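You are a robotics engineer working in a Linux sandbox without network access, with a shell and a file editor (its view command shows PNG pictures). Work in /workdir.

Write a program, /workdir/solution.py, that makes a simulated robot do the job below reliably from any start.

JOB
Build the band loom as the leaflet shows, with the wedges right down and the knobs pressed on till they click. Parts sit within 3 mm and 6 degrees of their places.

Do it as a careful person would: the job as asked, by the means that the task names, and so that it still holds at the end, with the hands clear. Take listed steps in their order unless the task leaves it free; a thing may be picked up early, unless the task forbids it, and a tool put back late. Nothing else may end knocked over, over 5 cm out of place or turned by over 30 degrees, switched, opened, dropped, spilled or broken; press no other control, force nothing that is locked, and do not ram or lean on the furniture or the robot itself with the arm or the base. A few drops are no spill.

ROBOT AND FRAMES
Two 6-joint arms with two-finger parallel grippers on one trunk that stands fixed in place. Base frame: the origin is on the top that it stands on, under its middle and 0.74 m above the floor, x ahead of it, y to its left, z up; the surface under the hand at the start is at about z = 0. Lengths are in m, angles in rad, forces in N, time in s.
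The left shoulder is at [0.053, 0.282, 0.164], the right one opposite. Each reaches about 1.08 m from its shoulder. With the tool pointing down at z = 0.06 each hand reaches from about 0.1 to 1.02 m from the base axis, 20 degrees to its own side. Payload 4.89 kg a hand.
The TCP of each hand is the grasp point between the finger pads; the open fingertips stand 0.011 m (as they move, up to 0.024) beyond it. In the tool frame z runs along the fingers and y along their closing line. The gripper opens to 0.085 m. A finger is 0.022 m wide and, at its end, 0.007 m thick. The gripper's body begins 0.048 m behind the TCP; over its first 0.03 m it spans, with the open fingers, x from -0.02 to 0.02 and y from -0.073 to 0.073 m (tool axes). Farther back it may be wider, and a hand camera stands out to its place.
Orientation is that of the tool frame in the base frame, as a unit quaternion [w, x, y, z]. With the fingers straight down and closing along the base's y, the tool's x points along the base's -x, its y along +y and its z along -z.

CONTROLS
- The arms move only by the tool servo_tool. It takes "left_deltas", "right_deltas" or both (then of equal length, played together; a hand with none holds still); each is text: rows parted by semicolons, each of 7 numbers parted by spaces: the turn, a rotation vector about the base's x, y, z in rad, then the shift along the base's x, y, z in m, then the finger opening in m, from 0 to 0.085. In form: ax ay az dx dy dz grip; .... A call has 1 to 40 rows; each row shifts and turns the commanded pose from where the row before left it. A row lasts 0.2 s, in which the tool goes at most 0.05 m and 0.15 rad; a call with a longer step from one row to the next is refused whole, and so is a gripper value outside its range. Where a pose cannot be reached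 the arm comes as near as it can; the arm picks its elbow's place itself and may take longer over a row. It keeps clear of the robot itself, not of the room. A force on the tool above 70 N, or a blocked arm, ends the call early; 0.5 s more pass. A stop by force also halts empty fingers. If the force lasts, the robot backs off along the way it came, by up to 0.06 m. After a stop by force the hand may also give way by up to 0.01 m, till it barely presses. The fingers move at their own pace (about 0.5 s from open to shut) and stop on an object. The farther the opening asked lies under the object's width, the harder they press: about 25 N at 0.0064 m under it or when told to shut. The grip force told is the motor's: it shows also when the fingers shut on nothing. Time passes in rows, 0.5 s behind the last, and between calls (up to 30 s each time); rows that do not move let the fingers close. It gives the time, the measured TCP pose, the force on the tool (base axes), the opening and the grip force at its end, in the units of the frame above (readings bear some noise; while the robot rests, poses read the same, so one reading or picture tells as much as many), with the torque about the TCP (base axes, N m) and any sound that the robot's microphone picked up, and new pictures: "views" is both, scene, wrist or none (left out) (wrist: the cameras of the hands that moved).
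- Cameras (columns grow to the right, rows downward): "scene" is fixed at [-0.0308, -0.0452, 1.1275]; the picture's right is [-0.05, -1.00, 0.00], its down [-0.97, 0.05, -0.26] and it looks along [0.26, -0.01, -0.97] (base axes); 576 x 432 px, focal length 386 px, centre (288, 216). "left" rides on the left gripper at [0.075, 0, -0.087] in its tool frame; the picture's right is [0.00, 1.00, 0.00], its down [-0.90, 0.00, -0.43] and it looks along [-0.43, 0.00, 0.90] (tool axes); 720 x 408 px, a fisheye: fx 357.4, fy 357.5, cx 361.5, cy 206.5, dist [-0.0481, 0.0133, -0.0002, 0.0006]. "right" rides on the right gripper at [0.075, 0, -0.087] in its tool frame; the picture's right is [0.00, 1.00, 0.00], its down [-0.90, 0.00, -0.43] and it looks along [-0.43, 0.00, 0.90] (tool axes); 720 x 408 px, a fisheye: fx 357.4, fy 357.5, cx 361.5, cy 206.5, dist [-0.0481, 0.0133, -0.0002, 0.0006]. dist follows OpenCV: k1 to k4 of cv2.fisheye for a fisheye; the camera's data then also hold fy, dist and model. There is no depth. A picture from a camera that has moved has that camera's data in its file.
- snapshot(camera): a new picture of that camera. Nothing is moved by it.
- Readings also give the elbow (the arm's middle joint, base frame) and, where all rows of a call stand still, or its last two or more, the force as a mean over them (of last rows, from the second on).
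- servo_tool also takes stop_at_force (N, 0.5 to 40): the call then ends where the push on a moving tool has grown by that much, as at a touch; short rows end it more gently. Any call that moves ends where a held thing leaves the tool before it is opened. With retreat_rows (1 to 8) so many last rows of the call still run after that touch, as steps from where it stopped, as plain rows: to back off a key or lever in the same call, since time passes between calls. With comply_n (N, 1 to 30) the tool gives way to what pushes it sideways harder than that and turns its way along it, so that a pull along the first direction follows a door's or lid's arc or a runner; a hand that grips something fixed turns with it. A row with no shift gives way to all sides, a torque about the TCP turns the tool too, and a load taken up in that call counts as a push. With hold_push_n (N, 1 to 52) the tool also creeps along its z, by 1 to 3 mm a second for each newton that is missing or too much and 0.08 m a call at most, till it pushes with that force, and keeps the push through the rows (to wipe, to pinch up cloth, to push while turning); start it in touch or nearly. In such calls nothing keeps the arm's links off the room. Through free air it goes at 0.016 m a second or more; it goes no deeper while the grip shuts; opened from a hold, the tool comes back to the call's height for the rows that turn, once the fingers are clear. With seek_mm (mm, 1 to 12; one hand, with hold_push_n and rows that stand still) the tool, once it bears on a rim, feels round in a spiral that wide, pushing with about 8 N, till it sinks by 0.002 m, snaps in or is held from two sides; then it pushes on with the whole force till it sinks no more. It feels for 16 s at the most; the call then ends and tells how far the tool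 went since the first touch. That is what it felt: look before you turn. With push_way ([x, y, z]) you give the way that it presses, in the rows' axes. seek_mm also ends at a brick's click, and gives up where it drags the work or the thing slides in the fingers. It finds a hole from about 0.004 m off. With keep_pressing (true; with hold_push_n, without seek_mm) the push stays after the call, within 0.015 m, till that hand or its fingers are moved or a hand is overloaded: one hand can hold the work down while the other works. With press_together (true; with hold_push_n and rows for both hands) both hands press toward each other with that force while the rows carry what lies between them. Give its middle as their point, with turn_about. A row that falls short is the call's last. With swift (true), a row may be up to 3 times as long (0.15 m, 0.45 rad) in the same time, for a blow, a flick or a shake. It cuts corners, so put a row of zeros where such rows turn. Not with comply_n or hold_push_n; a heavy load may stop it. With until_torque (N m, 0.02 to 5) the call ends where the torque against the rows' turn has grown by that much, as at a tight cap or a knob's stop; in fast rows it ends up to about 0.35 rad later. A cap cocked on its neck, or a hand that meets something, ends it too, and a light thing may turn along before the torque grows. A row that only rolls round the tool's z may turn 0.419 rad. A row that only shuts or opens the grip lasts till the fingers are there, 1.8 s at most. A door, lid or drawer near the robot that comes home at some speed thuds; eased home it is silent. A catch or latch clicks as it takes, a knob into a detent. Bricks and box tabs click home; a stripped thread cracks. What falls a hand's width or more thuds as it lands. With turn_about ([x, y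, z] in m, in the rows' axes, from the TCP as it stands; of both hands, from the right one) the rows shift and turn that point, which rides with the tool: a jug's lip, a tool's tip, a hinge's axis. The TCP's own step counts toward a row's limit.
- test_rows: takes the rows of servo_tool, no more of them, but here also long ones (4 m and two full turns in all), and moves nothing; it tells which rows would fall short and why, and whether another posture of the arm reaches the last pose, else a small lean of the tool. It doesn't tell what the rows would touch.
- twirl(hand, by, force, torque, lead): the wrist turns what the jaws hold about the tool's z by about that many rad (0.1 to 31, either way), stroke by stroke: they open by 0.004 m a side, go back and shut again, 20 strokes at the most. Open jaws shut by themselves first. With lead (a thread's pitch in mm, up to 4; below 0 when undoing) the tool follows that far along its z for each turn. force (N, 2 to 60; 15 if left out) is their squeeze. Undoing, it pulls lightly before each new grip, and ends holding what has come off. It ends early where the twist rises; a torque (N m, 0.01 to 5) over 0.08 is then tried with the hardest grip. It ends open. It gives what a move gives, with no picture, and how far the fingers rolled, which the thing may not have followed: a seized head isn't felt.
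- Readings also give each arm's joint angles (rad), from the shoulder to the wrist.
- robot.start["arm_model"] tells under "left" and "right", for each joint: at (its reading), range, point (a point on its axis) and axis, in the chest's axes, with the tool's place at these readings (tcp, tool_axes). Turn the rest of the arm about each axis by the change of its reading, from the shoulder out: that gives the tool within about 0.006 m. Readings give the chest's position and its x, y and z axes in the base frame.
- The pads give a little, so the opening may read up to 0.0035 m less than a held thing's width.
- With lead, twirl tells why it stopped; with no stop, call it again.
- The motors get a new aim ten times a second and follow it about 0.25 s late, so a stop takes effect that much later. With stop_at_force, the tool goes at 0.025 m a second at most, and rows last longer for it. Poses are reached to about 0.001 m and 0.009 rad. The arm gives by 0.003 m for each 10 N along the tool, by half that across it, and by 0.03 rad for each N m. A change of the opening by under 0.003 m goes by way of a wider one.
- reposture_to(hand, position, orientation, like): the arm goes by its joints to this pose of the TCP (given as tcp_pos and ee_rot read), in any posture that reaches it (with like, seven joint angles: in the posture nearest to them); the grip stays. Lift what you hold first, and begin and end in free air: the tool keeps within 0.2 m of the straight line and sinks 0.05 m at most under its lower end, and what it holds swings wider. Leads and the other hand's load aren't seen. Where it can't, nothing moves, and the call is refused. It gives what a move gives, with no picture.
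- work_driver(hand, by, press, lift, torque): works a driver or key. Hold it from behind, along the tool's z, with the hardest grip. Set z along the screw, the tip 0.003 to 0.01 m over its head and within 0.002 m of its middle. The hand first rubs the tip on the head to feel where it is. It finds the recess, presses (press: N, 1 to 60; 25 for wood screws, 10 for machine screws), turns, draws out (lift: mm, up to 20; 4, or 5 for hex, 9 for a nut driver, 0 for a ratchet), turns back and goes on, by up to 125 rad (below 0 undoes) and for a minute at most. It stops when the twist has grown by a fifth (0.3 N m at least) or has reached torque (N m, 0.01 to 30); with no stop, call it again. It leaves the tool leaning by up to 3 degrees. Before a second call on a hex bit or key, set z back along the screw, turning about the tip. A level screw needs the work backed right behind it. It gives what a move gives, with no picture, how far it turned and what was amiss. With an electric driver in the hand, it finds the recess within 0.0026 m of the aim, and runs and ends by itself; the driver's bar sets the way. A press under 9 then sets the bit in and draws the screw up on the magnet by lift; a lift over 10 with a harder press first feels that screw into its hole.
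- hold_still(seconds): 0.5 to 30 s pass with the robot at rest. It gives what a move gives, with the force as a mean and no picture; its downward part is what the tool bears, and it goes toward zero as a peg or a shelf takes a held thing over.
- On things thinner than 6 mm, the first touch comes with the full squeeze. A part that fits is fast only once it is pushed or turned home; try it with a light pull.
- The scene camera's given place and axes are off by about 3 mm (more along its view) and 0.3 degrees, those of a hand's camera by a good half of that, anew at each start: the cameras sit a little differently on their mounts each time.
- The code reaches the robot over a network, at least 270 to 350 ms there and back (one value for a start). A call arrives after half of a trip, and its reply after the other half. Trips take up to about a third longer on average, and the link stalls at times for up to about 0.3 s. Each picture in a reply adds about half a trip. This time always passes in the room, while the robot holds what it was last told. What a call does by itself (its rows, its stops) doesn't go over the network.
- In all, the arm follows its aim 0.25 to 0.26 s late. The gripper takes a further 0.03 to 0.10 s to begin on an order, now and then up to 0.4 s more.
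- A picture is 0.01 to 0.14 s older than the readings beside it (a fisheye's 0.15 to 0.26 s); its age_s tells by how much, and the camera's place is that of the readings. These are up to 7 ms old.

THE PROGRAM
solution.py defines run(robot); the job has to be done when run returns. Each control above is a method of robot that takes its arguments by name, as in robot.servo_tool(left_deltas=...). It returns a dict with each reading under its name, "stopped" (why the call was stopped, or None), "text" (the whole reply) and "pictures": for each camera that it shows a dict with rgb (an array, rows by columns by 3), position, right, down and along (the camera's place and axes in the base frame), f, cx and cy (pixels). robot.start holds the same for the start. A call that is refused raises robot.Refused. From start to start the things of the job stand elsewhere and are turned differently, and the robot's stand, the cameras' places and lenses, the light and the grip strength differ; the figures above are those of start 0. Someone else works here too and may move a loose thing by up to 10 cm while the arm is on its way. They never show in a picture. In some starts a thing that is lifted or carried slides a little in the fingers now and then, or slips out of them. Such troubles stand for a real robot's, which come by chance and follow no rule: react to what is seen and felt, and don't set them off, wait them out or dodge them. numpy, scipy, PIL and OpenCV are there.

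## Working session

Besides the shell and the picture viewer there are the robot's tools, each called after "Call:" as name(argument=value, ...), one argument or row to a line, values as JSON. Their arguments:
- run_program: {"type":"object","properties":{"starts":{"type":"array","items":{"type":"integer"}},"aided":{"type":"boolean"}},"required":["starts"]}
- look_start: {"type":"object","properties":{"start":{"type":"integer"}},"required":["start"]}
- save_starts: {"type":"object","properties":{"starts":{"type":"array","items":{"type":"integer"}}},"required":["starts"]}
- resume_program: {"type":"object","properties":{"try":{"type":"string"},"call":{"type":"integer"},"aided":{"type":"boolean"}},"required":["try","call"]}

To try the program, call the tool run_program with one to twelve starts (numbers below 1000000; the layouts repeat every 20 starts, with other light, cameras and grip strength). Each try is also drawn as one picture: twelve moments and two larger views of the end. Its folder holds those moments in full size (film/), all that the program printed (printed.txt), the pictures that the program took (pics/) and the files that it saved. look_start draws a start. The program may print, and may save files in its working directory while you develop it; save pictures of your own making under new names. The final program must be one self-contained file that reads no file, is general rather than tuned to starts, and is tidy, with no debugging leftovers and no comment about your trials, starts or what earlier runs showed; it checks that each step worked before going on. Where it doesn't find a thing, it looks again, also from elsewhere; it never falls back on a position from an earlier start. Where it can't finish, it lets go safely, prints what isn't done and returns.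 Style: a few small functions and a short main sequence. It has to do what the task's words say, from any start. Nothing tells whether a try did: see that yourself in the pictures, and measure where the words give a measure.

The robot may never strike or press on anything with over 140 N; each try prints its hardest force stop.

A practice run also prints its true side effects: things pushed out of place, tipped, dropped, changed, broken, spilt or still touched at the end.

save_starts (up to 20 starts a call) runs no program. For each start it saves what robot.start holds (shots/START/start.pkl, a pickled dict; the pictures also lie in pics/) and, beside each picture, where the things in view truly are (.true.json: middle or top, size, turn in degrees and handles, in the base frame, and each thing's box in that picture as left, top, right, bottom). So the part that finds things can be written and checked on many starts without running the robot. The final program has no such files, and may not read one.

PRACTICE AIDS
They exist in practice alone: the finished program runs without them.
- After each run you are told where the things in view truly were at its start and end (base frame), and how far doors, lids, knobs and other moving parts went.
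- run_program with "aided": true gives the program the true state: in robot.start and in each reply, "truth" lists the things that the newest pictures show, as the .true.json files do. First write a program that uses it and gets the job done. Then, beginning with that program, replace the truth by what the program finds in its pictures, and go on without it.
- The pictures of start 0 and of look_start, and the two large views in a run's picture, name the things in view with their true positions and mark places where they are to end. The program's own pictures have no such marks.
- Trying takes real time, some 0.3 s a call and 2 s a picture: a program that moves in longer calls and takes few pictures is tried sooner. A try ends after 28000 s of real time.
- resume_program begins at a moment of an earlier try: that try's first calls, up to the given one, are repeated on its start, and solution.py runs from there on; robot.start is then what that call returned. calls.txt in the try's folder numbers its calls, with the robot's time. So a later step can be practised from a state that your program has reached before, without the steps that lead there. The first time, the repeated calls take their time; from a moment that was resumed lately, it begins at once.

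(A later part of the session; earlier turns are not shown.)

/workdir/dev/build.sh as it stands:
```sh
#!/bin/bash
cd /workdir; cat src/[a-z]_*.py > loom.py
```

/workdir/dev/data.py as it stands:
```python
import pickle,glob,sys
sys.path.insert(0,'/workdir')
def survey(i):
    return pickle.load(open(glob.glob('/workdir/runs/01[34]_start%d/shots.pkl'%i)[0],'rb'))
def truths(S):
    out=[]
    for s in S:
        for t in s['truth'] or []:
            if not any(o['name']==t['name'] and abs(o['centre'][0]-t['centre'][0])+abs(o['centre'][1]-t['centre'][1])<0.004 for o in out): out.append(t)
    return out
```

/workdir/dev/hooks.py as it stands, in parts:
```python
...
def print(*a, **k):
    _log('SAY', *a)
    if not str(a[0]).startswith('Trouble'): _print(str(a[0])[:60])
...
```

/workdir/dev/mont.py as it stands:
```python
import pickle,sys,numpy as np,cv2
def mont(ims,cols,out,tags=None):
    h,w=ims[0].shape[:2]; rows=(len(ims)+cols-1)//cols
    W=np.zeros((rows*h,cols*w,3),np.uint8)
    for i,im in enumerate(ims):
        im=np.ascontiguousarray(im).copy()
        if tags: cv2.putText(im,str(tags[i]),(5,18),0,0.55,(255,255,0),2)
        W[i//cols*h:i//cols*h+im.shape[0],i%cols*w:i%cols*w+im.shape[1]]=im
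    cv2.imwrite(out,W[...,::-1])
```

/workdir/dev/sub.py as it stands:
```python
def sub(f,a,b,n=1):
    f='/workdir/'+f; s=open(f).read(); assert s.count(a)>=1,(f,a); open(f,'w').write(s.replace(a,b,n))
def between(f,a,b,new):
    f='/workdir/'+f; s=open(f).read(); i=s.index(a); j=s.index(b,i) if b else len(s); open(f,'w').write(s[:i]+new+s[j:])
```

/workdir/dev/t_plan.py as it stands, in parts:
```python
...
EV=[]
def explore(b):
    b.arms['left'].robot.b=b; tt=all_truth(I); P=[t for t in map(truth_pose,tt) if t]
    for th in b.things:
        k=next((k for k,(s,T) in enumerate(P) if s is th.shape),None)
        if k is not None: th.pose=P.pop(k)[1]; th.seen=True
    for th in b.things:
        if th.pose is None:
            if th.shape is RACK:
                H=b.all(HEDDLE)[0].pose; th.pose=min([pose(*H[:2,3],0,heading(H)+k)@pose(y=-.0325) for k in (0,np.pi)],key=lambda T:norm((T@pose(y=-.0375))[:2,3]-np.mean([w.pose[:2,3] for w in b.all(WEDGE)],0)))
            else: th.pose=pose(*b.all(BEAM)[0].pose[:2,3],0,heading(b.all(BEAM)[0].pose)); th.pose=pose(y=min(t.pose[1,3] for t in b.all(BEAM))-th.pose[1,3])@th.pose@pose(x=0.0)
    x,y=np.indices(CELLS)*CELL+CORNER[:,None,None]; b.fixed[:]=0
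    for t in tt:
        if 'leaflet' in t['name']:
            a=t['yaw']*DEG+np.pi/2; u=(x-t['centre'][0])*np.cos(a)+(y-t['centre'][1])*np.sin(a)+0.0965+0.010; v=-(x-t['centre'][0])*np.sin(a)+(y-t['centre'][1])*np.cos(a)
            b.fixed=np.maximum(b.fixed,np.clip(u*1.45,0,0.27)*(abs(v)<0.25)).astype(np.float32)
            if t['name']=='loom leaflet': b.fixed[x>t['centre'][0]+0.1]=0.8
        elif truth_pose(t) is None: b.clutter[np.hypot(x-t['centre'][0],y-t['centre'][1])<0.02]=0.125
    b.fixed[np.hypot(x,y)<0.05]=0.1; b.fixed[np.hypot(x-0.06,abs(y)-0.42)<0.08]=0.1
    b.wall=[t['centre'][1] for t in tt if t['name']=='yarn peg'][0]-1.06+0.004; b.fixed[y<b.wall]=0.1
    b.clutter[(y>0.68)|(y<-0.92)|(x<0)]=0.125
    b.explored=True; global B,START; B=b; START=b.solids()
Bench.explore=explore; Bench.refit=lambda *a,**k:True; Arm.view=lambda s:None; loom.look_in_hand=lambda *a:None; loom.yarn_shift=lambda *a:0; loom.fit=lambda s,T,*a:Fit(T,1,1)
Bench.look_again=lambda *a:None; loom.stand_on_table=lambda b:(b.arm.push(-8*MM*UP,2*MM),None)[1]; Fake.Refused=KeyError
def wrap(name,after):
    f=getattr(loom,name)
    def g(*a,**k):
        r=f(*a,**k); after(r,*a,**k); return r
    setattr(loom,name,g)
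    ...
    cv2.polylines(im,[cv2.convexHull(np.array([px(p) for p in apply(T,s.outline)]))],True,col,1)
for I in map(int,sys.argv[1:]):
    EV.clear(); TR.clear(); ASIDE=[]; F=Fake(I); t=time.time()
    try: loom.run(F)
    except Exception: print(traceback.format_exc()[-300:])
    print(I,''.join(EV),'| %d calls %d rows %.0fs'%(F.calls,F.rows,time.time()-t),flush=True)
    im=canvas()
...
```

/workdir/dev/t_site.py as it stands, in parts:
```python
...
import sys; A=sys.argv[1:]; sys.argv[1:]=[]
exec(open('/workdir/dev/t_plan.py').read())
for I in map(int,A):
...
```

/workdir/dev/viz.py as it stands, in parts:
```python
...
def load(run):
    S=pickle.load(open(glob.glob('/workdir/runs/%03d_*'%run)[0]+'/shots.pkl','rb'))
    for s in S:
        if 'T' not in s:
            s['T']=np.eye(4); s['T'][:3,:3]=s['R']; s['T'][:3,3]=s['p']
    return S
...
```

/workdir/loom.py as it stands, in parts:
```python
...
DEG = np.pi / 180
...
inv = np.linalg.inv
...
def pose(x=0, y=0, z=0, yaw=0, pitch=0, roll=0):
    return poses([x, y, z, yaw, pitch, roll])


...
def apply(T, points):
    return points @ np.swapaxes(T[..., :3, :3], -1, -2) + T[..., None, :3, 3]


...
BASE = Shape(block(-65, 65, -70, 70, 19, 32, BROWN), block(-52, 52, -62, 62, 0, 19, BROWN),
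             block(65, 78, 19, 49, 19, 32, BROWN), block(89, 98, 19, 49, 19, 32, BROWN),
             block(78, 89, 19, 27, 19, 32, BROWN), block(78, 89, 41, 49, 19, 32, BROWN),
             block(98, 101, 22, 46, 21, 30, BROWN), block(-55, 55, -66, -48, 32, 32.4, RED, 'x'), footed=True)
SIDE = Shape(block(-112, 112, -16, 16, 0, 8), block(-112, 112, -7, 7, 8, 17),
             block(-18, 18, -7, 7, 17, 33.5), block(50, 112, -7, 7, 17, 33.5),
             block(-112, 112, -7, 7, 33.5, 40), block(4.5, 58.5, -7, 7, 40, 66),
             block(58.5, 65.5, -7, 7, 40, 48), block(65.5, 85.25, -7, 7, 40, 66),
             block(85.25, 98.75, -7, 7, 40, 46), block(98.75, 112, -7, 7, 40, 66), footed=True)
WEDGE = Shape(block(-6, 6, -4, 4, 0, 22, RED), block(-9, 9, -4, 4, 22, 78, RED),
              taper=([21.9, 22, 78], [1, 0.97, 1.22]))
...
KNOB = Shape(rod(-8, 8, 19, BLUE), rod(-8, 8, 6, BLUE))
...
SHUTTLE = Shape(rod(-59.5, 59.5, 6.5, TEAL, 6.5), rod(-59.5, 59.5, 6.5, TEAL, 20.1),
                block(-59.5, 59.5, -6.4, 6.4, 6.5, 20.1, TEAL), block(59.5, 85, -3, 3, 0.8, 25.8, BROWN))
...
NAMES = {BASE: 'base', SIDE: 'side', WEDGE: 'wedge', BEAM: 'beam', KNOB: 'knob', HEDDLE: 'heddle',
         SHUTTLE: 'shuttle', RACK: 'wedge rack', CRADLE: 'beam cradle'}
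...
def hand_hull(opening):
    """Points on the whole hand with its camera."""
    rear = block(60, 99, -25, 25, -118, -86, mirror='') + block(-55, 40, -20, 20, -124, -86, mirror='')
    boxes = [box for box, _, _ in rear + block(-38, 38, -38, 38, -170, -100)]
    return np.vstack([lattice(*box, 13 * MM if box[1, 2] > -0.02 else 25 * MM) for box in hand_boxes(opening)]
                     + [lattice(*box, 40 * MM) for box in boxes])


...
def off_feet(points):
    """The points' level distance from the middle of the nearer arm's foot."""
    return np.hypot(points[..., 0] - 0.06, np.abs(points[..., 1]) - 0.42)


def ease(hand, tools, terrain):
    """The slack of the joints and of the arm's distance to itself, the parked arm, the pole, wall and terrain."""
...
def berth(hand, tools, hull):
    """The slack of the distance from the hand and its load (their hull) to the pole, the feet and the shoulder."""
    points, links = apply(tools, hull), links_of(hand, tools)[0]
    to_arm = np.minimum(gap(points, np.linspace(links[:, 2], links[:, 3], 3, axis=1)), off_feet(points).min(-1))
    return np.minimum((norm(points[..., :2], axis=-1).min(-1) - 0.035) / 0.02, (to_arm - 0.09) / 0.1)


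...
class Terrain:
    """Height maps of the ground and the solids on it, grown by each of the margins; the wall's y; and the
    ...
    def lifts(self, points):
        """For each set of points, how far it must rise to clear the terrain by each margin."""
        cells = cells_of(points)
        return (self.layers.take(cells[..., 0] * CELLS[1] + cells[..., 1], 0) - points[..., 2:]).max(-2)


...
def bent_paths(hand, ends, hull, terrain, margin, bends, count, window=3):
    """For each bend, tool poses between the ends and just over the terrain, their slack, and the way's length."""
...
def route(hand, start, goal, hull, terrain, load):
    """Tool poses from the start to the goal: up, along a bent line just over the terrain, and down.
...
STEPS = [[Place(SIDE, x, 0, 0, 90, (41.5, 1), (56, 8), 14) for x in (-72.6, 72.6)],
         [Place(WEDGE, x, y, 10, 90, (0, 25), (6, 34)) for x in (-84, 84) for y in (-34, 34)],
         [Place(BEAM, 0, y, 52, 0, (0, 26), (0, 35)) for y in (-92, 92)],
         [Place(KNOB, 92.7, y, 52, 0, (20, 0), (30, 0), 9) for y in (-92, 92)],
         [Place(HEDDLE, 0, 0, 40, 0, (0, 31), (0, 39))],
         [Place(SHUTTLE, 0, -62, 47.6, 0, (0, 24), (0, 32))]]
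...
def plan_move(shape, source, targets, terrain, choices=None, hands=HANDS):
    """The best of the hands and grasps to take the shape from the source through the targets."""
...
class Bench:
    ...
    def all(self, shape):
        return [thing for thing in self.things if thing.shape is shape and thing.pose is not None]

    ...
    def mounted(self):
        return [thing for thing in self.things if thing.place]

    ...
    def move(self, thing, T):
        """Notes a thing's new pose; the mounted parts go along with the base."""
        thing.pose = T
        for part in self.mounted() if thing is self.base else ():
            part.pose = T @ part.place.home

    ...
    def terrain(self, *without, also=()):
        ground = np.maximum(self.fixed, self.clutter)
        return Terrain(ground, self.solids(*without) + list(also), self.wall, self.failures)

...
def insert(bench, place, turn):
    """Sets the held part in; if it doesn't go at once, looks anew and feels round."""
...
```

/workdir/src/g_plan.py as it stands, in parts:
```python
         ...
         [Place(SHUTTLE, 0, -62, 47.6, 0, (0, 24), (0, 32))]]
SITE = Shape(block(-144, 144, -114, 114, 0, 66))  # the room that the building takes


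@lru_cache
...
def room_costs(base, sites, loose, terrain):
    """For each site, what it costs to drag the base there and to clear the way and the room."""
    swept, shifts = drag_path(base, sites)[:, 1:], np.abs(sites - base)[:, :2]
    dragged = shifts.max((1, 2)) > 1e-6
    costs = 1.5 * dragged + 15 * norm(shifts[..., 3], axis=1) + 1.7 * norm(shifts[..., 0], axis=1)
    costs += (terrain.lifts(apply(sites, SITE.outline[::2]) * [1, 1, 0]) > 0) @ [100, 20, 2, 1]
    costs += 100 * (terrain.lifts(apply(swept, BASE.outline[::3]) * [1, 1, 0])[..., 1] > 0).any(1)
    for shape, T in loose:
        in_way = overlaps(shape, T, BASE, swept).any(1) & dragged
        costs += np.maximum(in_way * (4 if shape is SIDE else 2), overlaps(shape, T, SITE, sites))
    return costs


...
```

Call:
run_program(
  starts=[310,311,312,313,314,315,316,317,318,319],
)

```text
start 310: the program ran to its end; ended at 704 s after 262 calls; force stops 0; side effects: none; picture: runs/037_start310/film.png
truly, at the start (base frame, m): loom base middle [0.278, 0.06, 0.016], turned -171.0 degrees; loom side middle [0.338, 0.192, 0.033], turned -90.0 degrees; loom side middle [0.222, -0.091, 0.033], turned -97.0 degrees; loom wedge middle [0.192, 0.249, 0.045], turned -71.0 degrees; loom wedge middle [0.239, 0.265, 0.045], turned -71.0 degrees; loom wedge middle [0.286, 0.281, 0.045], turned -71.0 degrees; loom wedge middle [0.333, 0.297, 0.045], turned -71.0 degrees; heddle middle [0.24, 0.339, 0.05], turned 19.0 degrees; loom beam middle [0.337, -0.188, 0.02], turned -91.0 degrees; loom beam middle [0.336, -0.243, 0.02], turned -91.0 degrees; stick shuttle middle [0.293, -0.377, 0.014], turned 26.0 degrees; beam knob middle [0.452, 0.131, 0.008], turned 137.0 degrees; beam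 knob middle [0.436, 0.051, 0.008], turned -122.0 degrees; yarn peg middle [0.43, 0.48, 0.058], turned -90.0 degrees; yarn peg middle [0.37, 0.48, 0.058], turned -90.0 degrees; yarn peg middle [0.31, 0.48, 0.058], turned -90.0 degrees
truly, at the end (base frame, m): loom base middle [0.272, 0.062, 0.016], turned -171.0 degrees; loom side middle [0.345, 0.074, 0.033], turned -171.0 degrees; loom side middle [0.2, 0.05, 0.033], turned -170.0 degrees; loom wedge middle [0.361, 0.042, 0.049], turned 9.0 degrees; loom wedge middle [0.195, 0.015, 0.049], turned 9.0 degrees; loom wedge middle [0.184, 0.082, 0.049], turned 10.0 degrees; loom wedge middle [0.35, 0.109, 0.049], turned 9.0 degrees; heddle middle [0.272, 0.062, 0.082], turned 9.0 degrees; loom beam middle [0.279, -0.03, 0.052], turned -81.0 degrees; loom beam middle [0.251, 0.151, 0.052], turned -80.0 degrees; stick shuttle middle [0.263, 0.123, 0.061], turned -171.0 degrees; beam knob middle [0.167, 0.137, 0.052], turned -80.0 degrees; beam knob middle [0.196, -0.043, 0.052], turned -81.0 degrees; yarn peg middle [0.43, 0.48, 0.058], turned -90.0 degrees; yarn peg middle [0.37, 0.48, 0.058], turned -90.0 degrees; yarn peg middle [0.31, 0.48, 0.058], turned -90.0 degrees
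The loom is built.

start 311: the program ran to its end; ended at 785 s after 298 calls; force stops 0; side effects: none; picture: runs/037_start311/film.png
truly, at the start (base frame, m): loom base middle [0.24, -0.022, 0.016], turned 158.0 degrees; loom side middle [0.268, 0.142, 0.033], turned -88.0 degrees; loom side middle [0.207, -0.164, 0.033], turned -91.0 degrees; loom wedge middle [0.217, 0.199, 0.045], turned -72.0 degrees; loom wedge middle [0.265, 0.214, 0.045], turned -72.0 degrees; loom wedge middle [0.312, 0.23, 0.045], turned -72.0 degrees; loom wedge middle [0.36, 0.245, 0.045], turned -72.0 degrees; heddle middle [0.267, 0.289, 0.05], turned 18.0 degrees; loom beam middle [0.296, -0.26, 0.02], turned -100.0 degrees; loom beam middle [0.286, -0.314, 0.02], turned -100.0 degrees; stick shuttle middle [0.285, -0.368, 0.023], turned -10.0 degrees; beam knob middle [0.408, 0.016, 0.008], turned 84.0 degrees; beam knob middle [0.4, -0.079, 0.008], turned -3.0 degrees; loom leaflet middle [0.553, 0.011, 0.133], turned -88.0 degrees; yarn peg middle [0.38, 0.43, 0.058], turned -90.0 degrees; wedge holder middle [0.277, 0.258, 0.014], turned -72.0 degrees
truly, at the end (base frame, m): loom base middle [0.262, -0.024, 0.016], turned 172.0 degrees; loom side middle [0.19, -0.015, 0.033], turned -8.0 degrees; loom side middle [0.335, -0.034, 0.033], turned -9.0 degrees; loom wedge middle [0.341, -0.069, 0.049], turned -8.0 degrees; loom wedge middle [0.174, -0.046, 0.049], turned -8.0 degrees; loom wedge middle [0.183, 0.021, 0.049], turned -7.0 degrees; loom wedge middle [0.351, -0.002, 0.049], turned -8.0 degrees; heddle middle [0.263, -0.024, 0.082], turned -8.0 degrees; loom beam middle [0.241, -0.115, 0.052], turned -98.0 degrees; loom beam middle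 [0.269, 0.067, 0.052], turned -98.0 degrees; stick shuttle middle [0.272, 0.037, 0.061], turned -8.0 degrees; beam knob middle [0.157, -0.104, 0.052], turned -98.0 degrees; beam knob middle [0.185, 0.078, 0.052], turned 82.0 degrees; yarn peg middle [0.38, 0.43, 0.058], turned -90.0 degrees; yarn peg middle [0.32, 0.43, 0.058], turned -90.0 degrees; yarn peg middle [0.26, 0.43, 0.058], turned -90.0 degrees
The loom is built.

start 312: the program ran to its end; ended at 812 s after 282 calls; force stops 0; side effects: none; picture: runs/037_start312/film.png
truly, at the start (base frame, m): loom base middle [0.232, 0.026, 0.016], turned 10.0 degrees; loom side middle [0.22, 0.287, 0.033], turned 25.0 degrees; loom side middle [0.29, -0.104, 0.033], turned -94.0 degrees; loom wedge middle [0.349, 0.303, 0.045], turned -100.0 degrees; loom wedge middle [0.398, 0.294, 0.045], turned -100.0 degrees; loom wedge middle [0.447, 0.285, 0.045], turned -100.0 degrees; loom wedge middle [0.497, 0.276, 0.045], turned -100.0 degrees; heddle middle [0.435, 0.358, 0.05], turned -10.0 degrees; loom beam middle [0.263, -0.179, 0.02], turned -94.0 degrees; loom beam middle [0.259, -0.234, 0.02], turned -94.0 degrees; stick shuttle middle [0.355, -0.36, 0.014], turned -178.0 degrees; beam knob middle [0.456, 0.057, 0.008], turned -60.0 degrees; beam knob middle [0.45, -0.085, 0.008], turned -101.0 degrees; loom leaflet middle [0.612, 0.011, 0.133], turned -90.0 degrees; yarn peg middle [0.43, 0.48, 0.058], turned -90.0 degrees; yarn peg middle [0.37, 0.48, 0.058], turned -90.0 degrees
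truly, at the end (base frame, m): loom base middle [0.28, 0.059, 0.016], turned -9.0 degrees; loom side middle [0.352, 0.049, 0.033], turned -9.0 degrees; loom side middle [0.208, 0.071, 0.033], turned -9.0 degrees; loom wedge middle [0.202, 0.105, 0.049], turned 172.0 degrees; loom wedge middle [0.368, 0.08, 0.049], turned 171.0 degrees; loom wedge middle [0.358, 0.013, 0.049], turned 171.0 degrees; loom wedge middle [0.191, 0.038, 0.049], turned 171.0 degrees; heddle middle [0.281, 0.059, 0.082], turned -9.0 degrees; loom beam middle [0.274, -0.032, 0.052], turned 81.0 degrees; loom beam middle [0.301, 0.15, 0.052], turned 81.0 degrees; stick shuttle middle [0.271, -0.001, 0.061], turned 171.0 degrees; beam knob middle [0.385, 0.137, 0.052], turned -99.0 degrees; beam knob middle [0.357, -0.045, 0.052], turned 81.0 degrees; yarn peg middle [0.43, 0.48, 0.058], turned -90.0 degrees; yarn peg middle [0.37, 0.48, 0.058], turned -90.0 degrees; yarn peg middle [0.31, 0.48, 0.058], turned -90.0 degrees
Trouble: the base is not where it was.
The loom is built.

start 313: the program ran to its end; ended at 788 s after 285 calls; force stops 0; side effects: none; picture: runs/037_start313/film.png
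truly, at the start (base frame, m): loom base middle [0.199, -0.102, 0.016], turned -10.0 degrees; loom side middle [0.137, 0.157, 0.033], turned -179.0 degrees; loom side middle [0.325, -0.225, 0.033], turned -90.0 degrees; loom wedge middle [0.29, 0.192, 0.045], turned -85.0 degrees; loom wedge middle [0.34, 0.196, 0.045], turned -85.0 degrees; loom wedge middle [0.39, 0.201, 0.045], turned -85.0 degrees; loom wedge middle [0.439, 0.206, 0.045], turned -85.0 degrees; heddle middle [0.358, 0.268, 0.05], turned 5.0 degrees; loom beam middle [0.284, -0.288, 0.02], turned -88.0 degrees; loom beam middle [0.286, -0.343, 0.02], turned -88.0 degrees; stick shuttle middle [0.221, -0.494, 0.014], turned 21.0 degrees; beam knob middle [0.44, 0.064, 0.008], turned -6.0 degrees; beam knob middle [0.404, -0.11, 0.008], turned -115.0 degrees; yarn peg middle [0.43, 0.38, 0.058], turned -90.0 degrees; loom leaflet middle [0.598, -0.065, 0.133], turned -87.0 degrees; wedge holder middle [0.361, 0.236, 0.014], turned -85.0 degrees
truly, at the end (base frame, m): loom base middle [0.298, -0.04, 0.016], turned -28.0 degrees; loom side middle [0.233, -0.006, 0.033], turned 152.0 degrees; loom side middle [0.363, -0.074, 0.033], turned -28.0 degrees; loom wedge middle [0.239, 0.029, 0.049], turned -28.0 degrees; loom wedge middle [0.208, -0.031, 0.049], turned -28.0 degrees; loom wedge middle [0.388, -0.05, 0.049], turned -29.0 degrees; loom wedge middle [0.356, -0.11, 0.049], turned -28.0 degrees; heddle middle [0.298, -0.041, 0.082], turned -28.0 degrees; loom beam middle [0.262, -0.125, 0.052], turned 62.0 degrees; loom beam middle [0.348, 0.037, 0.052], turned 62.0 degrees; stick shuttle middle [0.269, -0.096, 0.061], turned 152.0 degrees; beam knob middle [0.423, -0.003, 0.052], turned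 62.0 degrees; beam knob middle [0.336, -0.165, 0.052], turned 62.0 degrees; yarn peg middle [0.43, 0.38, 0.058], turned -90.0 degrees; yarn peg middle [0.37, 0.38, 0.058], turned -90.0 degrees; yarn peg middle [0.31, 0.38, 0.058], turned -90.0 degrees
The loom is built.

start 314: the program ran to its end; ended at 1388 s after 509 calls; force stops 0; side effects: none; picture: runs/037_start314/film.png
truly, at the start (base frame, m): loom base middle [0.27, -0.357, 0.016], turned -166.0 degrees; loom side middle [0.27, -0.201, 0.033], turned -96.0 degrees; loom side middle [0.419, -0.584, 0.033], turned 8.0 degrees; loom wedge middle [0.152, -0.117, 0.045], turned -88.0 degrees; loom wedge middle [0.201, -0.115, 0.045], turned -88.0 degrees; loom wedge middle [0.251, -0.113, 0.045], turned -88.0 degrees; loom wedge middle [0.301, -0.112, 0.045], turned -88.0 degrees; heddle middle [0.224, -0.045, 0.05], turned 2.0 degrees; loom beam middle [0.206, -0.58, 0.02], turned -87.0 degrees; loom beam middle [0.21, -0.635, 0.02], turned -87.0 degrees; stick shuttle middle [0.259, -0.786, 0.014], turned 26.0 degrees; beam knob middle [0.43, -0.336, 0.008], turned -72.0 degrees; beam knob middle [0.444, -0.411, 0.008], turned 50.0 degrees; yarn peg middle [0.43, 0.08, 0.058], turned -90.0 degrees; loom leaflet middle [0.6, -0.395, 0.133], turned -91.0 degrees; yarn peg middle [0.37, 0.08, 0.058], turned -90.0 degrees
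truly, at the end (base frame, m): loom base middle [0.292, -0.305, 0.016], turned 86.0 degrees; loom side middle [0.298, -0.232, 0.033], turned -94.0 degrees; loom side middle [0.288, -0.378, 0.033], turned 87.0 degrees; loom wedge middle [0.253, -0.387, 0.049], turned -93.0 degrees; loom wedge middle [0.321, -0.391, 0.049], turned -93.0 degrees; loom wedge middle [0.265, -0.219, 0.049], turned -94.0 degrees; loom wedge middle [0.332, -0.223, 0.049], turned -94.0 degrees; heddle middle [0.293, -0.305, 0.082], turned 86.0 degrees; loom beam middle [0.201, -0.293, 0.052], turned 176.0 degrees; loom beam middle [0.385, -0.302, 0.052], turned 176.0 degrees; stick shuttle middle [0.253, -0.782, 0.014], turned 24.0 degrees; beam knob middle [0.391, -0.217, 0.052], turned 176.0 degrees; beam knob middle [0.208, -0.209, 0.052], turned -4.0 degrees; beam holder middle [0.218, -0.631, 0.013], turned -87.0 degrees; swift leaflet middle [0.609, 0.4, 0.133], turned -90.0 degrees; studded swift foot middle [0.32, 0.4, 0.017], turned -45.0 degrees
Trouble: no way was found for the right arm.
Trouble: no way was found for the right arm.
Trouble: no way was found for the right arm.
Trouble: no way was found for the right arm.
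Trouble: no way was found for the right arm.
Trouble: no way was found for the right arm.
Trouble: no way was found for the right arm.
Trouble: no way was found for the right arm.
Trouble: no way was found for the right arm.
Trouble: no way was found for the right arm.
Trouble: no way was found for the right arm.
Trouble: no way was found for the right arm.
Trouble: no way was found for the right arm.
Trouble: no way was found for the right arm.
Trouble: no way was found for the right arm.
Trouble: no way was found for the right arm.
Trouble: no way was found for the right arm.
Not done: shuttle not in place.

start 315: the program ran to its end; ended at 682 s after 254 calls; force stops 0; side effects: none; picture: runs/037_start315/film.png
truly, at the start (base frame, m): loom base middle [0.288, 0.044, 0.016], turned -91.0 degrees; loom side middle [0.132, 0.035, 0.033], turned 162.0 degrees; loom side middle [0.354, -0.119, 0.033], turned -98.0 degrees; loom wedge middle [0.276, 0.215, 0.045], turned -75.0 degrees; loom wedge middle [0.324, 0.228, 0.045], turned -75.0 degrees; loom wedge middle [0.373, 0.242, 0.045], turned -75.0 degrees; loom wedge middle [0.421, 0.255, 0.045], turned -75.0 degrees; heddle middle [0.33, 0.303, 0.05], turned 15.0 degrees; loom beam middle [0.323, -0.203, 0.02], turned -83.0 degrees; loom beam middle [0.329, -0.257, 0.02], turned -83.0 degrees; stick shuttle middle [0.28, -0.387, 0.014], turned 3.0 degrees; beam knob middle [0.426, 0.102, 0.008], turned 58.0 degrees; beam knob middle [0.422, -0.032, 0.008], turned 163.0 degrees; loom leaflet middle [0.604, 0.101, 0.133], turned -93.0 degrees; yarn peg middle [0.43, 0.48, 0.058], turned -90.0 degrees; beam holder middle [0.338, -0.253, 0.013], turned -83.0 degrees
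truly, at the end (base frame, m): loom base middle [0.261, 0.013, 0.016], turned -90.0 degrees; loom side middle [0.262, 0.086, 0.033], turned 91.0 degrees; loom side middle [0.262, -0.06, 0.033], turned -89.0 degrees; loom wedge middle [0.228, 0.097, 0.049], turned -90.0 degrees; loom wedge middle [0.295, 0.098, 0.049], turned -90.0 degrees; loom wedge middle [0.296, -0.071, 0.049], turned -90.0 degrees; loom wedge middle [0.228, -0.072, 0.049], turned -89.0 degrees; heddle middle [0.262, 0.012, 0.082], turned 90.0 degrees; loom beam middle [0.354, 0.005, 0.052], turned 0.0 degrees; loom beam middle [0.17, 0.005, 0.052], turned 1.0 degrees; stick shuttle middle [0.2, 0.013, 0.061], turned -90.0 degrees; beam knob middle [0.171, -0.079, 0.052], turned 1.0 degrees; beam knob middle [0.354, -0.08, 0.052], turned -180.0 degrees; yarn peg middle [0.43, 0.48, 0.058], turned -90.0 degrees; yarn peg middle [0.37, 0.48, 0.058], turned -90.0 degrees; yarn peg middle [0.31, 0.48, 0.058], turned -90.0 degrees
The loom is built.

start 316: the program ran to its end; ended at 775 s after 285 calls; force stops 0; side effects: none; picture: runs/037_start316/film.png
truly, at the start (base frame, m): loom base middle [0.264, -0.014, 0.016], turned 176.0 degrees; loom side middle [0.287, 0.119, 0.033], turned -100.0 degrees; loom side middle [0.293, -0.182, 0.033], turned -101.0 degrees; loom wedge middle [0.298, 0.246, 0.045], turned -108.0 degrees; loom wedge middle [0.346, 0.23, 0.045], turned -108.0 degrees; loom wedge middle [0.393, 0.215, 0.045], turned -108.0 degrees; loom wedge middle [0.441, 0.2, 0.045], turned -108.0 degrees; heddle middle [0.391, 0.289, 0.05], turned -18.0 degrees; loom beam middle [0.243, -0.271, 0.02], turned -90.0 degrees; loom beam middle [0.244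, -0.326, 0.02], turned -90.0 degrees; stick shuttle middle [0.252, -0.379, 0.023], turned 0.0 degrees; beam knob middle [0.411, 0.004, 0.008], turned 172.0 degrees; beam knob middle [0.425, -0.073, 0.008], turned 102.0 degrees; loom leaflet middle [0.565, -0.06, 0.133], turned -90.0 degrees; yarn peg middle [0.38, 0.43, 0.058], turned -90.0 degrees; wedge holder middle [0.381, 0.258, 0.014], turned -108.0 degrees
truly, at the end (base frame, m): loom base middle [0.259, -0.008, 0.016], turned 173.0 degrees; loom side middle [0.332, -0.016, 0.033], turned 173.0 degrees; loom side middle [0.187, 0.001, 0.033], turned 174.0 degrees; loom wedge middle [0.171, -0.031, 0.049], turned 173.0 degrees; loom wedge middle [0.179, 0.036, 0.049], turned 174.0 degrees; loom wedge middle [0.347, 0.016, 0.049], turned 173.0 degrees; loom wedge middle [0.339, -0.052, 0.049], turned 174.0 degrees; heddle middle [0.26, -0.007, 0.082], turned -7.0 degrees; loom beam middle [0.242, -0.098, 0.052], turned -96.0 degrees; loom beam middle [0.263, 0.086, 0.052], turned -97.0 degrees; stick shuttle middle [0.266, 0.055, 0.061], turned -7.0 degrees; beam knob middle [0.178, 0.095, 0.052], turned 83.0 degrees; beam knob middle [0.158, -0.088, 0.052], turned 84.0 degrees; yarn peg middle [0.38, 0.43, 0.058], turned -90.0 degrees; yarn peg middle [0.32, 0.43, 0.058], turned -90.0 degrees; yarn peg middle [0.26, 0.43, 0.058], turned -90.0 degrees
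The loom is built.

start 317: the program ran to its end; ended at 770 s after 280 calls; force stops 0; side effects: none; picture: runs/037_start317/film.png
truly, at the start (base frame, m): loom base middle [0.291, 0.102, 0.016], turned -90.0 degrees; loom side middle [0.173, 0.182, 0.033], turned 4.0 degrees; loom side middle [0.248, -0.06, 0.033], turned 84.0 degrees; loom wedge middle [0.293, 0.363, 0.045], turned -109.0 degrees; loom wedge middle [0.34, 0.347, 0.045], turned -109.0 degrees; loom wedge middle [0.388, 0.331, 0.045], turned -109.0 degrees; loom wedge middle [0.435, 0.315, 0.045], turned -109.0 degrees; heddle middle [0.386, 0.405, 0.05], turned -19.0 degrees; loom beam middle [0.208, -0.157, 0.02], turned -85.0 degrees; loom beam middle [0.212, -0.212, 0.02], turned -85.0 degrees; stick shuttle middle [0.343, -0.377, 0.014], turned -26.0 degrees; beam knob middle [0.423, 0.17, 0.008], turned -152.0 degrees; beam knob middle [0.404, -0.009, 0.008], turned -115.0 degrees; loom leaflet middle [0.597, 0.022, 0.133], turned -93.0 degrees; yarn peg middle [0.43, 0.53, 0.058], turned -90.0 degrees; yarn peg middle [0.37, 0.53, 0.058], turned -90.0 degrees
truly, at the end (base frame, m): loom base middle [0.294, 0.099, 0.016], turned -90.0 degrees; loom side middle [0.294, 0.172, 0.033], turned 90.0 degrees; loom side middle [0.295, 0.026, 0.033], turned 90.0 degrees; loom wedge middle [0.261, 0.015, 0.049], turned -89.0 degrees; loom wedge middle [0.328, 0.015, 0.049], turned -90.0 degrees; loom wedge middle [0.328, 0.183, 0.049], turned -90.0 degrees; loom wedge middle [0.26, 0.183, 0.049], turned -90.0 degrees; heddle middle [0.295, 0.099, 0.082], turned -89.0 degrees; loom beam middle [0.203, 0.091, 0.052], turned 1.0 degrees; loom beam middle [0.386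, 0.09, 0.052], turned 0.0 degrees; stick shuttle middle [0.233, 0.098, 0.061], turned -89.0 degrees; beam knob middle [0.204, 0.006, 0.052], turned -179.0 degrees; beam knob middle [0.387, 0.005, 0.052], turned -180.0 degrees; wedge holder middle [0.376, 0.375, 0.014], turned -109.0 degrees; yarn peg middle [0.43, 0.53, 0.058], turned -90.0 degrees; yarn peg middle [0.37, 0.53, 0.058], turned -90.0 degrees
The loom is built.

start 318: the program ran to its end; ended at 778 s after 285 calls; force stops 0; side effects: none; picture: runs/037_start318/film.png
truly, at the start (base frame, m): loom base middle [0.21, 0.129, 0.016], turned 179.0 degrees; loom side middle [0.277, 0.253, 0.033], turned -89.0 degrees; loom side middle [0.2, -0.007, 0.033], turned 93.0 degrees; loom wedge middle [0.253, 0.315, 0.045], turned -63.0 degrees; loom wedge middle [0.298, 0.337, 0.045], turned -63.0 degrees; loom wedge middle [0.343, 0.36, 0.045], turned -63.0 degrees; loom wedge middle [0.387, 0.382, 0.045], turned -63.0 degrees; heddle middle [0.289, 0.411, 0.05], turned 27.0 degrees; loom beam middle [0.241, -0.122, 0.02], turned -87.0 degrees; loom beam middle [0.243, -0.177, 0.02], turned -87.0 degrees; stick shuttle middle [0.313, -0.349, 0.014], turned 158.0 degrees; beam knob middle [0.452, 0.13, 0.008], turned -56.0 degrees; beam knob middle [0.437, -0.007, 0.008], turned 168.0 degrees; yarn peg middle [0.43, 0.53, 0.058], turned -90.0 degrees; yarn peg middle [0.37, 0.53, 0.058], turned -90.0 degrees; yarn peg middle [0.31, 0.53, 0.058], turned -90.0 degrees
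truly, at the end (base frame, m): loom base middle [0.249, 0.097, 0.016], turned -177.0 degrees; loom side middle [0.322, 0.102, 0.033], turned -176.0 degrees; loom side middle [0.176, 0.093, 0.033], turned 3.0 degrees; loom wedge middle [0.167, 0.059, 0.049], turned 3.0 degrees; loom wedge middle [0.163, 0.127, 0.049], turned 3.0 degrees; loom wedge middle [0.335, 0.068, 0.049], turned 4.0 degrees; loom wedge middle [0.331, 0.136, 0.049], turned 3.0 degrees; heddle middle [0.249, 0.097, 0.082], turned 3.0 degrees; loom beam middle [0.246, 0.004, 0.052], turned -87.0 degrees; loom beam middle [0.235, 0.189, 0.052], turned -87.0 degrees; stick shuttle middle [0.247, 0.159, 0.061], turned 4.0 degrees; beam knob middle [0.151, 0.184, 0.052], turned 93.0 degrees; beam knob middle [0.162, -0.001, 0.052], turned -87.0 degrees; yarn peg middle [0.43, 0.53, 0.058], turned -90.0 degrees; yarn peg middle [0.37, 0.53, 0.058], turned -90.0 degrees; loom leaflet middle [0.604, 0.203, 0.133], turned -87.0 degrees
The loom is built.

start 319: the program ran to its end; ended at 786 s after 283 calls; force stops 0; side effects: none; picture: runs/037_start319/film.png
truly, at the start (base frame, m): loom base middle [0.26, -0.076, 0.016], turned 67.0 degrees; loom side middle [0.332, 0.109, 0.033], turned 94.0 degrees; loom side middle [0.452, -0.287, 0.033], turned 178.0 degrees; loom wedge middle [0.157, 0.227, 0.045], turned -106.0 degrees; loom wedge middle [0.205, 0.214, 0.045], turned -106.0 degrees; loom wedge middle [0.253, 0.2, 0.045], turned -106.0 degrees; loom wedge middle [0.302, 0.187, 0.045], turned -106.0 degrees; heddle middle [0.248, 0.274, 0.05], turned -16.0 degrees; loom beam middle [0.319, -0.251, 0.02], turned -104.0 degrees; loom beam middle [0.306, -0.304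, 0.02], turned -104.0 degrees; stick shuttle middle [0.303, -0.488, 0.014], turned 51.0 degrees; beam knob middle [0.407, 0.043, 0.008], turned -176.0 degrees; beam knob middle [0.413, -0.063, 0.008], turned -91.0 degrees; loom leaflet middle [0.599, -0.093, 0.133], turned -90.0 degrees; yarn peg middle [0.43, 0.38, 0.058], turned -90.0 degrees; yarn peg middle [0.37, 0.38, 0.058], turned -90.0 degrees
truly, at the end (base frame, m): loom base middle [0.26, -0.039, 0.016], turned 95.0 degrees; loom side middle [0.254, 0.033, 0.033], turned 94.0 degrees; loom side middle [0.266, -0.113, 0.033], turned 95.0 degrees; loom wedge middle [0.301, -0.121, 0.049], turned -85.0 degrees; loom wedge middle [0.233, -0.126, 0.049], turned -85.0 degrees; loom wedge middle [0.22, 0.042, 0.049], turned -86.0 degrees; loom wedge middle [0.288, 0.047, 0.049], turned -86.0 degrees; heddle middle [0.26, -0.039, 0.082], turned -85.0 degrees; loom beam middle [0.352, -0.024, 0.052], turned -175.0 degrees; loom beam middle [0.168, -0.04, 0.052], turned -175.0 degrees; stick shuttle middle [0.322, -0.034, 0.061], turned 95.0 degrees; beam knob middle [0.345, 0.061, 0.052], turned 5.0 degrees; beam knob middle [0.162, 0.044, 0.052], turned 5.0 degrees; yarn peg middle [0.43, 0.38, 0.058], turned -90.0 degrees; yarn peg middle [0.37, 0.38, 0.058], turned -90.0 degrees; yarn peg middle [0.31, 0.38, 0.058], turned -90.0 degrees
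Trouble: the knob is not where it was.
The loom is built.
```

```bash
cd /workdir; md5sum solution.py dev/final_v2.py; ls runs/037_start314/pics | grep png | sort -n | tail -n +58 | sed 's/.png//; s/_right/R/; s/_left/L/' | tr '\n' ' ' | cut -c1-900; echo; awk '$1>=225 && $1<=290 {printf "%s:%s%s ", $1,$2,($4=="snapshot"?"*":"")}' runs/037_start314/calls.txt; echo; tail -12 runs/037_start314/calls.txt | awk '{printf "%s:%s%s ", $1,$2,($4=="snapshot"?"*":"")}'
```

```text
66b951fff82f766616f2bc0ed5dbaa0e  solution.py
66b951fff82f766616f2bc0ed5dbaa0e  dev/final_v2.py
250R 253R 257R 265R 267R 272R 278R 281R 282R 283R 284R 288R 290R 292R 294R 298R 300R 301R 302R 303R 304R 306R 308R 310R 313R 315R 325R 328R 330R 332R 334R 345R 346R 348R 350R 352R 363R 365R 367R 369R 371R 382R 384R 386R 388R 390R 401R 403R 404R 406R 408R 419R 421R 423R 425R 427R 435R 437R 440R 442R 444R 454R 456R 458R 461R 463R 473R 475R 477R 479R 481R 492R 494R 496R 498R 500R 511R 513R 515R 517R 519R 530R 532R 534R 536R 538R 548R 550R 552R 554R 557R 

225:582.3 226:582.7* 227:590.8 228:591.1* 229:592.8 230:595.5 231:596.8 232:604.5 233:604.8* 234:606.7 235:611.1 236:612.4 237:614.3 238:614.6* 239:618.5 240:620.4 241:622.4* 242:624.7* 243:626.9* 244:629.0* 245:644.1 246:645.4 247:645.7* 248:650.6 249:651.0* 250:656.5 251:656.8* 252:660.7 253:661.1* 254:678.4 255:683.3 256:683.7* 257:688.2 258:688.5* 259:690.7* 260:692.8* 261:694.9* 262:697.1* 263:702.6 264:703.0* 265:707.9 266:708.2* 267:712.1 268:712.5* 269:718.0 270:718.4* 271:723.3 272:723.6* 273:725.3 274:728.0 275:729.3 276:734.2 277:738.5 278:739.8 279:741.7 280:750.7 281:752.0 282:752.3* 283:756.6 284:757.0* 285:760.9 286:761.2* 287:766.1 288:766.5* 289:771.5 290:771.9* 
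498:1358.6* 499:1364.1 500:1364.4* 501:1369.2 502:1369.5* 503:1371.2 504:1373.9 505:1375.2 506:1380.5 507:1384.8 508:1386.1 509:1388.0 
```

View /workdir/runs/037_start314/film.png

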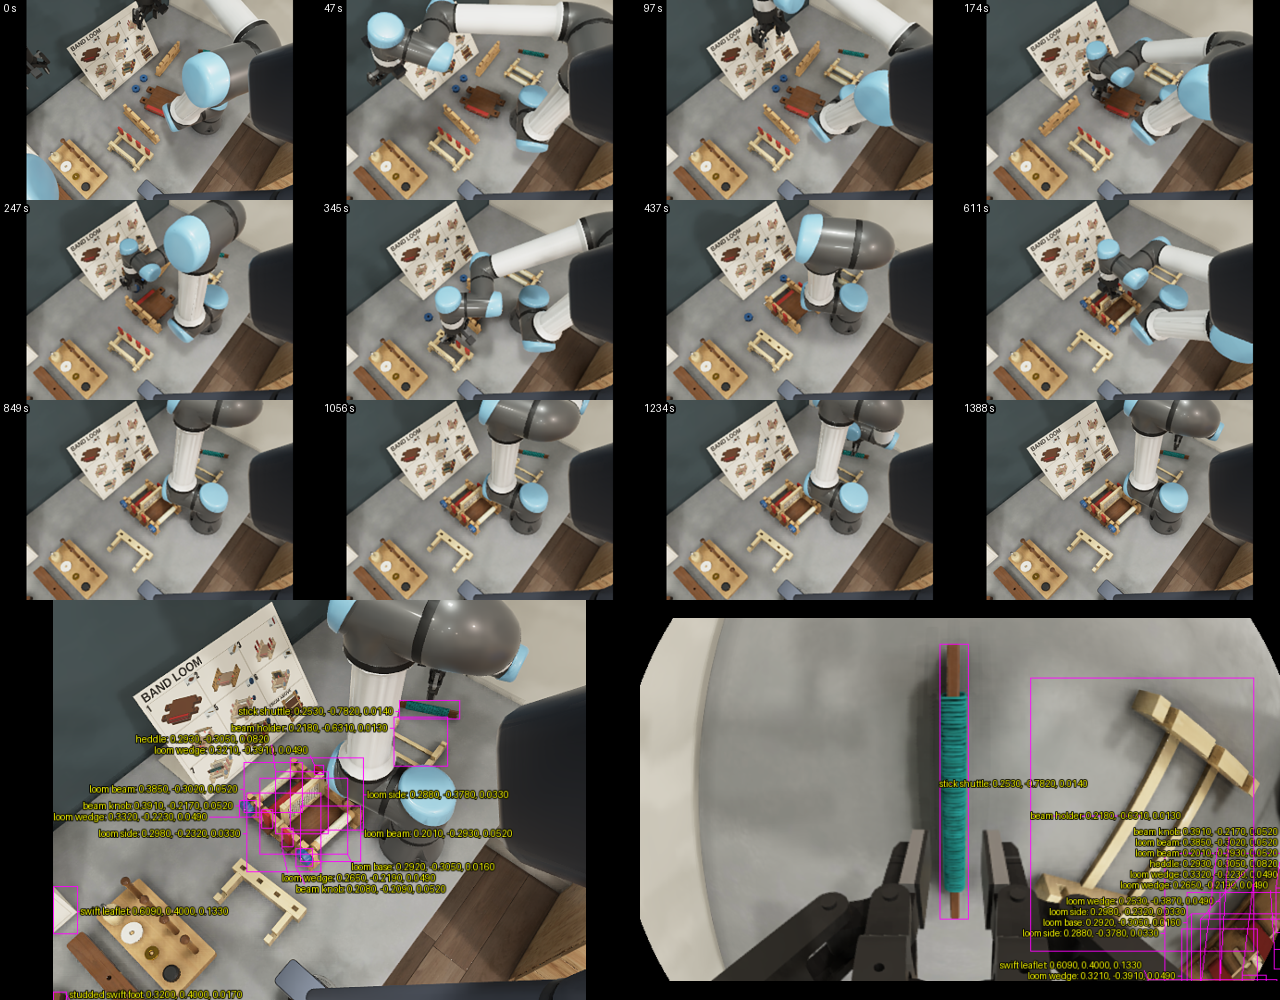

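```bash
cd /workdir; cat > dev/tmp_h.py <<'E'
import sys; sys.path[:0]=['/workdir']
from loom import *
np.set_printoptions(precision=2,suppress=True,linewidth=170)
for dx in (0,0.005,0.01,0.02):
    B=pose(0.292+dx,-0.305,0,86.4*DEG); solids=[(BASE,B)]+[(p.shape,B@p.home) for s in STEPS[:5] for p in s]
    for name,so in (('all',solids),('no wedges',[s for s in solids if s[0] is not WEDGE]))[:2 if dx==0 else 1]:
        ter=Terrain(0,so,-0.976); S=pose(0.253,-0.782,0,24*DEG); p=STEPS[5][0]
        plan=plan_move(SHUTTLE,S,[B@p.hover,B@p.home],ter,hands=['right'])
        ends=np.array([S@plan.source_turn,B@p.hover@plan.target_turn])@plan.grasp.tool
        hull=np.vstack([hand_hull(0.011),apply(inv(plan.grasp.tool),SHUTTLE.outline)])
        t,sl,_=bent_paths('right',ends,hull,ter,-1,np.array([[0.12,0,0,0,0,0,0,0]]),60)
        try: route('right',*ends,hull,ter,SHUTTLE); ok='route'
        except OutOfReach: ok='NO WAY'
        print(dx,name,ok,'ease %.2f berth %.2f'%(ease('right',t[0],ter).min(),berth('right',t[0],hull).min()),'wedge off foot %.3f'%min(off_feet((B@w.home)[:3,3]) for w in STEPS[1]))
E
OMP_NUM_THREADS=1 python dev/tmp_h.py; OMP_NUM_THREADS=1 python - <<'E'
import sys,os; sys.path.insert(0,'/workdir/dev')
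from viz import *
out=[]
for d in sorted(glob.glob('/workdir/runs/0[23]*')):
    if not os.path.exists(d+'/dump.pkl'): continue
    F=[f for f in pickle.load(open(d+'/dump.pkl','rb'))['fits'] if f['shape']=='loom']
    if F:
        B=F[-1]['result'][0]; out.append((round(float(min(off_feet((B@w.home)[:3,3]) for w in STEPS[1])),3),os.path.basename(d)))
print(sorted(out)[:8])
E
```

```text
0 all NO WAY ease -0.35 berth 1.25 wedge off foot 0.196
0 no wedges route ease 1.19 berth 1.24 wedge off foot 0.196
0.005 all route ease 1.20 berth 1.30 wedge off foot 0.201
0.01 all route ease 1.20 berth 1.35 wedge off foot 0.206
0.02 all route ease 1.20 berth 1.45 wedge off foot 0.215
[(0.138, '025_start94'), (0.2, '026_start94'), (0.223, '023_start74'), (0.255, '023_start68'), (0.257, '031_start174'), (0.282, '029_start137'), (0.283, '026_start88'), (0.283, '027_start88')]
```

```bash
cd /workdir; python - <<'E'
import sys; sys.path.insert(0,'/workdir/dev')
from sub import *
sub('src/g_plan.py','''    for shape, T in loose:
        in_way''','''    wedges = apply(sites, np.array([place.home[:3, 3] for place in STEPS[1]]))
    costs += 1000 * np.maximum(SHOULDER_SWEEP - off_feet(wedges).min(1), 0)
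    for shape, T in loose:
        in_way''')
sub('src/g_plan.py','''# the room that the building takes
''','''# the room that the building takes
SHOULDER_SWEEP = 0.235  # nearer to an arm's foot, the wedges could get in the way of its turning shoulder
''')
sub('dev/t_plan.py',"    b.explored=True; global B,START","""    if SEED[0]:
        rng=np.random.default_rng(SEED[0]); cand=[b.base]*2+b.all(SIDE)+b.all(KNOB)+[t for t in b.all(SHUTTLE) if t.pose[2,3]<0.005]
        th=cand[rng.integers(len(cand))]; ter=b.terrain(th)
        for _ in range(200*(rng.random()<0.8)):
            a=rng.uniform(0,7); r=rng.uniform(0.02,0.1); c=th.pose[:3,3]*[1,1,0]; T=pose(r*np.cos(a),r*np.sin(a))@pose(*c,rng.uniform(-.3,.3))@pose(*-c)@th.pose
            if ter.lifts(apply(T,th.shape.outline)*[1,1,0])[2]<=0: th.pose=T; EV.append('moved %s to %d,%d '%(NAMES[th.shape],*T[:2,3]*1000)); break
    b.explored=True; global B,START""")
sub('dev/t_plan.py',"EV=[]\n","EV=[]; SEED=[0]\n")
sub('dev/t_plan.py',"Bench.look_again=lambda *a:None;","Bench.look_again=lambda b,t,T:setattr(t,'seen',True);")
sub('dev/t_plan.py',"for I in map(int,sys.argv[1:]):\n","""def drift(r,b,places):
    if SEED[0] and places[0].shape in (SIDE,KNOB) and b.focus.place:
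        rng=np.random.default_rng(SEED[0]+len(b.mounted())); b.move(b.base,b.base.pose@pose(-np.sign(b.focus.place.home[0,3])*rng.uniform(0,0.007 if places[0].shape is SIDE else 0.003),rng.normal()*0.001,0,rng.normal()*0.01))
wrap('mount',drift)
loom.print=lambda s:EV.append(' <%s>'%s[:60])
for N in map(int,sys.argv[1:]):
    I=N%20; SEED[0]=N*(N>=20); loom.RANDOM=np.random.default_rng(N)
""")
sub('dev/t_plan.py',"print(I,''.join(EV),","print(N,'L%d'%I,'w%d'%(1000*min(off_feet((B.base.pose@w.home)[:3,3]) for w in STEPS[1])),''.join(EV),")
E
bash dev/build.sh
(OMP_NUM_THREADS=1 timeout 560 python dev/t_plan.py 14 34 54 74 94 114 134 154 174 194 214 234 > o1.txt 2>&1 &) ; OMP_NUM_THREADS=1 timeout 540 python dev/t_plan.py 254 274 294 314 334 354 374 394 414 434 454 474 > o2.txt 2>&1; sleep 25; cat o1.txt o2.txt | sed -E 's/\^[0-9]+//g; s/ [LR](we|be|kn|si|he|sh|ba)(\/[0-9]+)?\*?//g; s/<The loom is built.>/OK/; s/ calls.*//' | cut -c1-200
```

```text
14 L14 w250 site 77,5,-106 OK | 188
34 L14 w255 site 80,58,-106 OK | 200
54 L14 w237 moved side to 196,-204 site 70,51,-110 OK | 198
74 L14 w246 moved base to 252,-367 site 98,13,-118 OK | 188
94 L14 w248 moved base to 277,-379 site 70,76,-104 OK | 195
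114 L14 w267 moved base to 259,-410 site 98,65,-104 OK | 187
134 L14 w266 moved knob to 379,-462 site 82,74,-102 OK | 204
154 L14 w256 moved side to 275,-165 site 82,55,-105 OK | 188
174 L14 w234 site 72,4,-114 OK | 188
194 L14 w244 site 73,51,-110 OK | 201
214 L14 w259 moved base to 291,-379 site 59,89,-118 OK | 197
234 L14 w270 moved side to 401,-543 site 78,79,-95 OK | 200
254 L14 w237 moved side to 287,-230 site 64,54,-109 OK | 196
274 L14 w242 moved side to 330,-592 site 69,58,-107 OK | 198
294 L14 w253 moved base to 259,-401 site 85,101,-99 OK | 196
314 L14 w242 moved side to 453,-639 site 77,53,-109 OK | 196
334 L14 w277 moved knob to 436,-297 site 99,4,-104 OK | 186
354 L14 w249 moved knob to 450,-241 site 74,5,-106 OK | 186
374 L14 w259 moved knob to 404,-430 site 84,58,-108 OK | 195
394 L14 w240 moved base to 263,-393 site 73,95,-91 OK | 199
414 L14 w246 moved shuttle to 213,-825 site 82,1,-110 OK | 188
434 L14 w248 moved shuttle to 302,-746 site 73,56,-106 OK | 197
454 L14 w268 moved side to 311,-193 site 84,68,-102 OK | 196
474 L14 w248 moved base to 290,-402 site 60,54,-101 OK | 195
```

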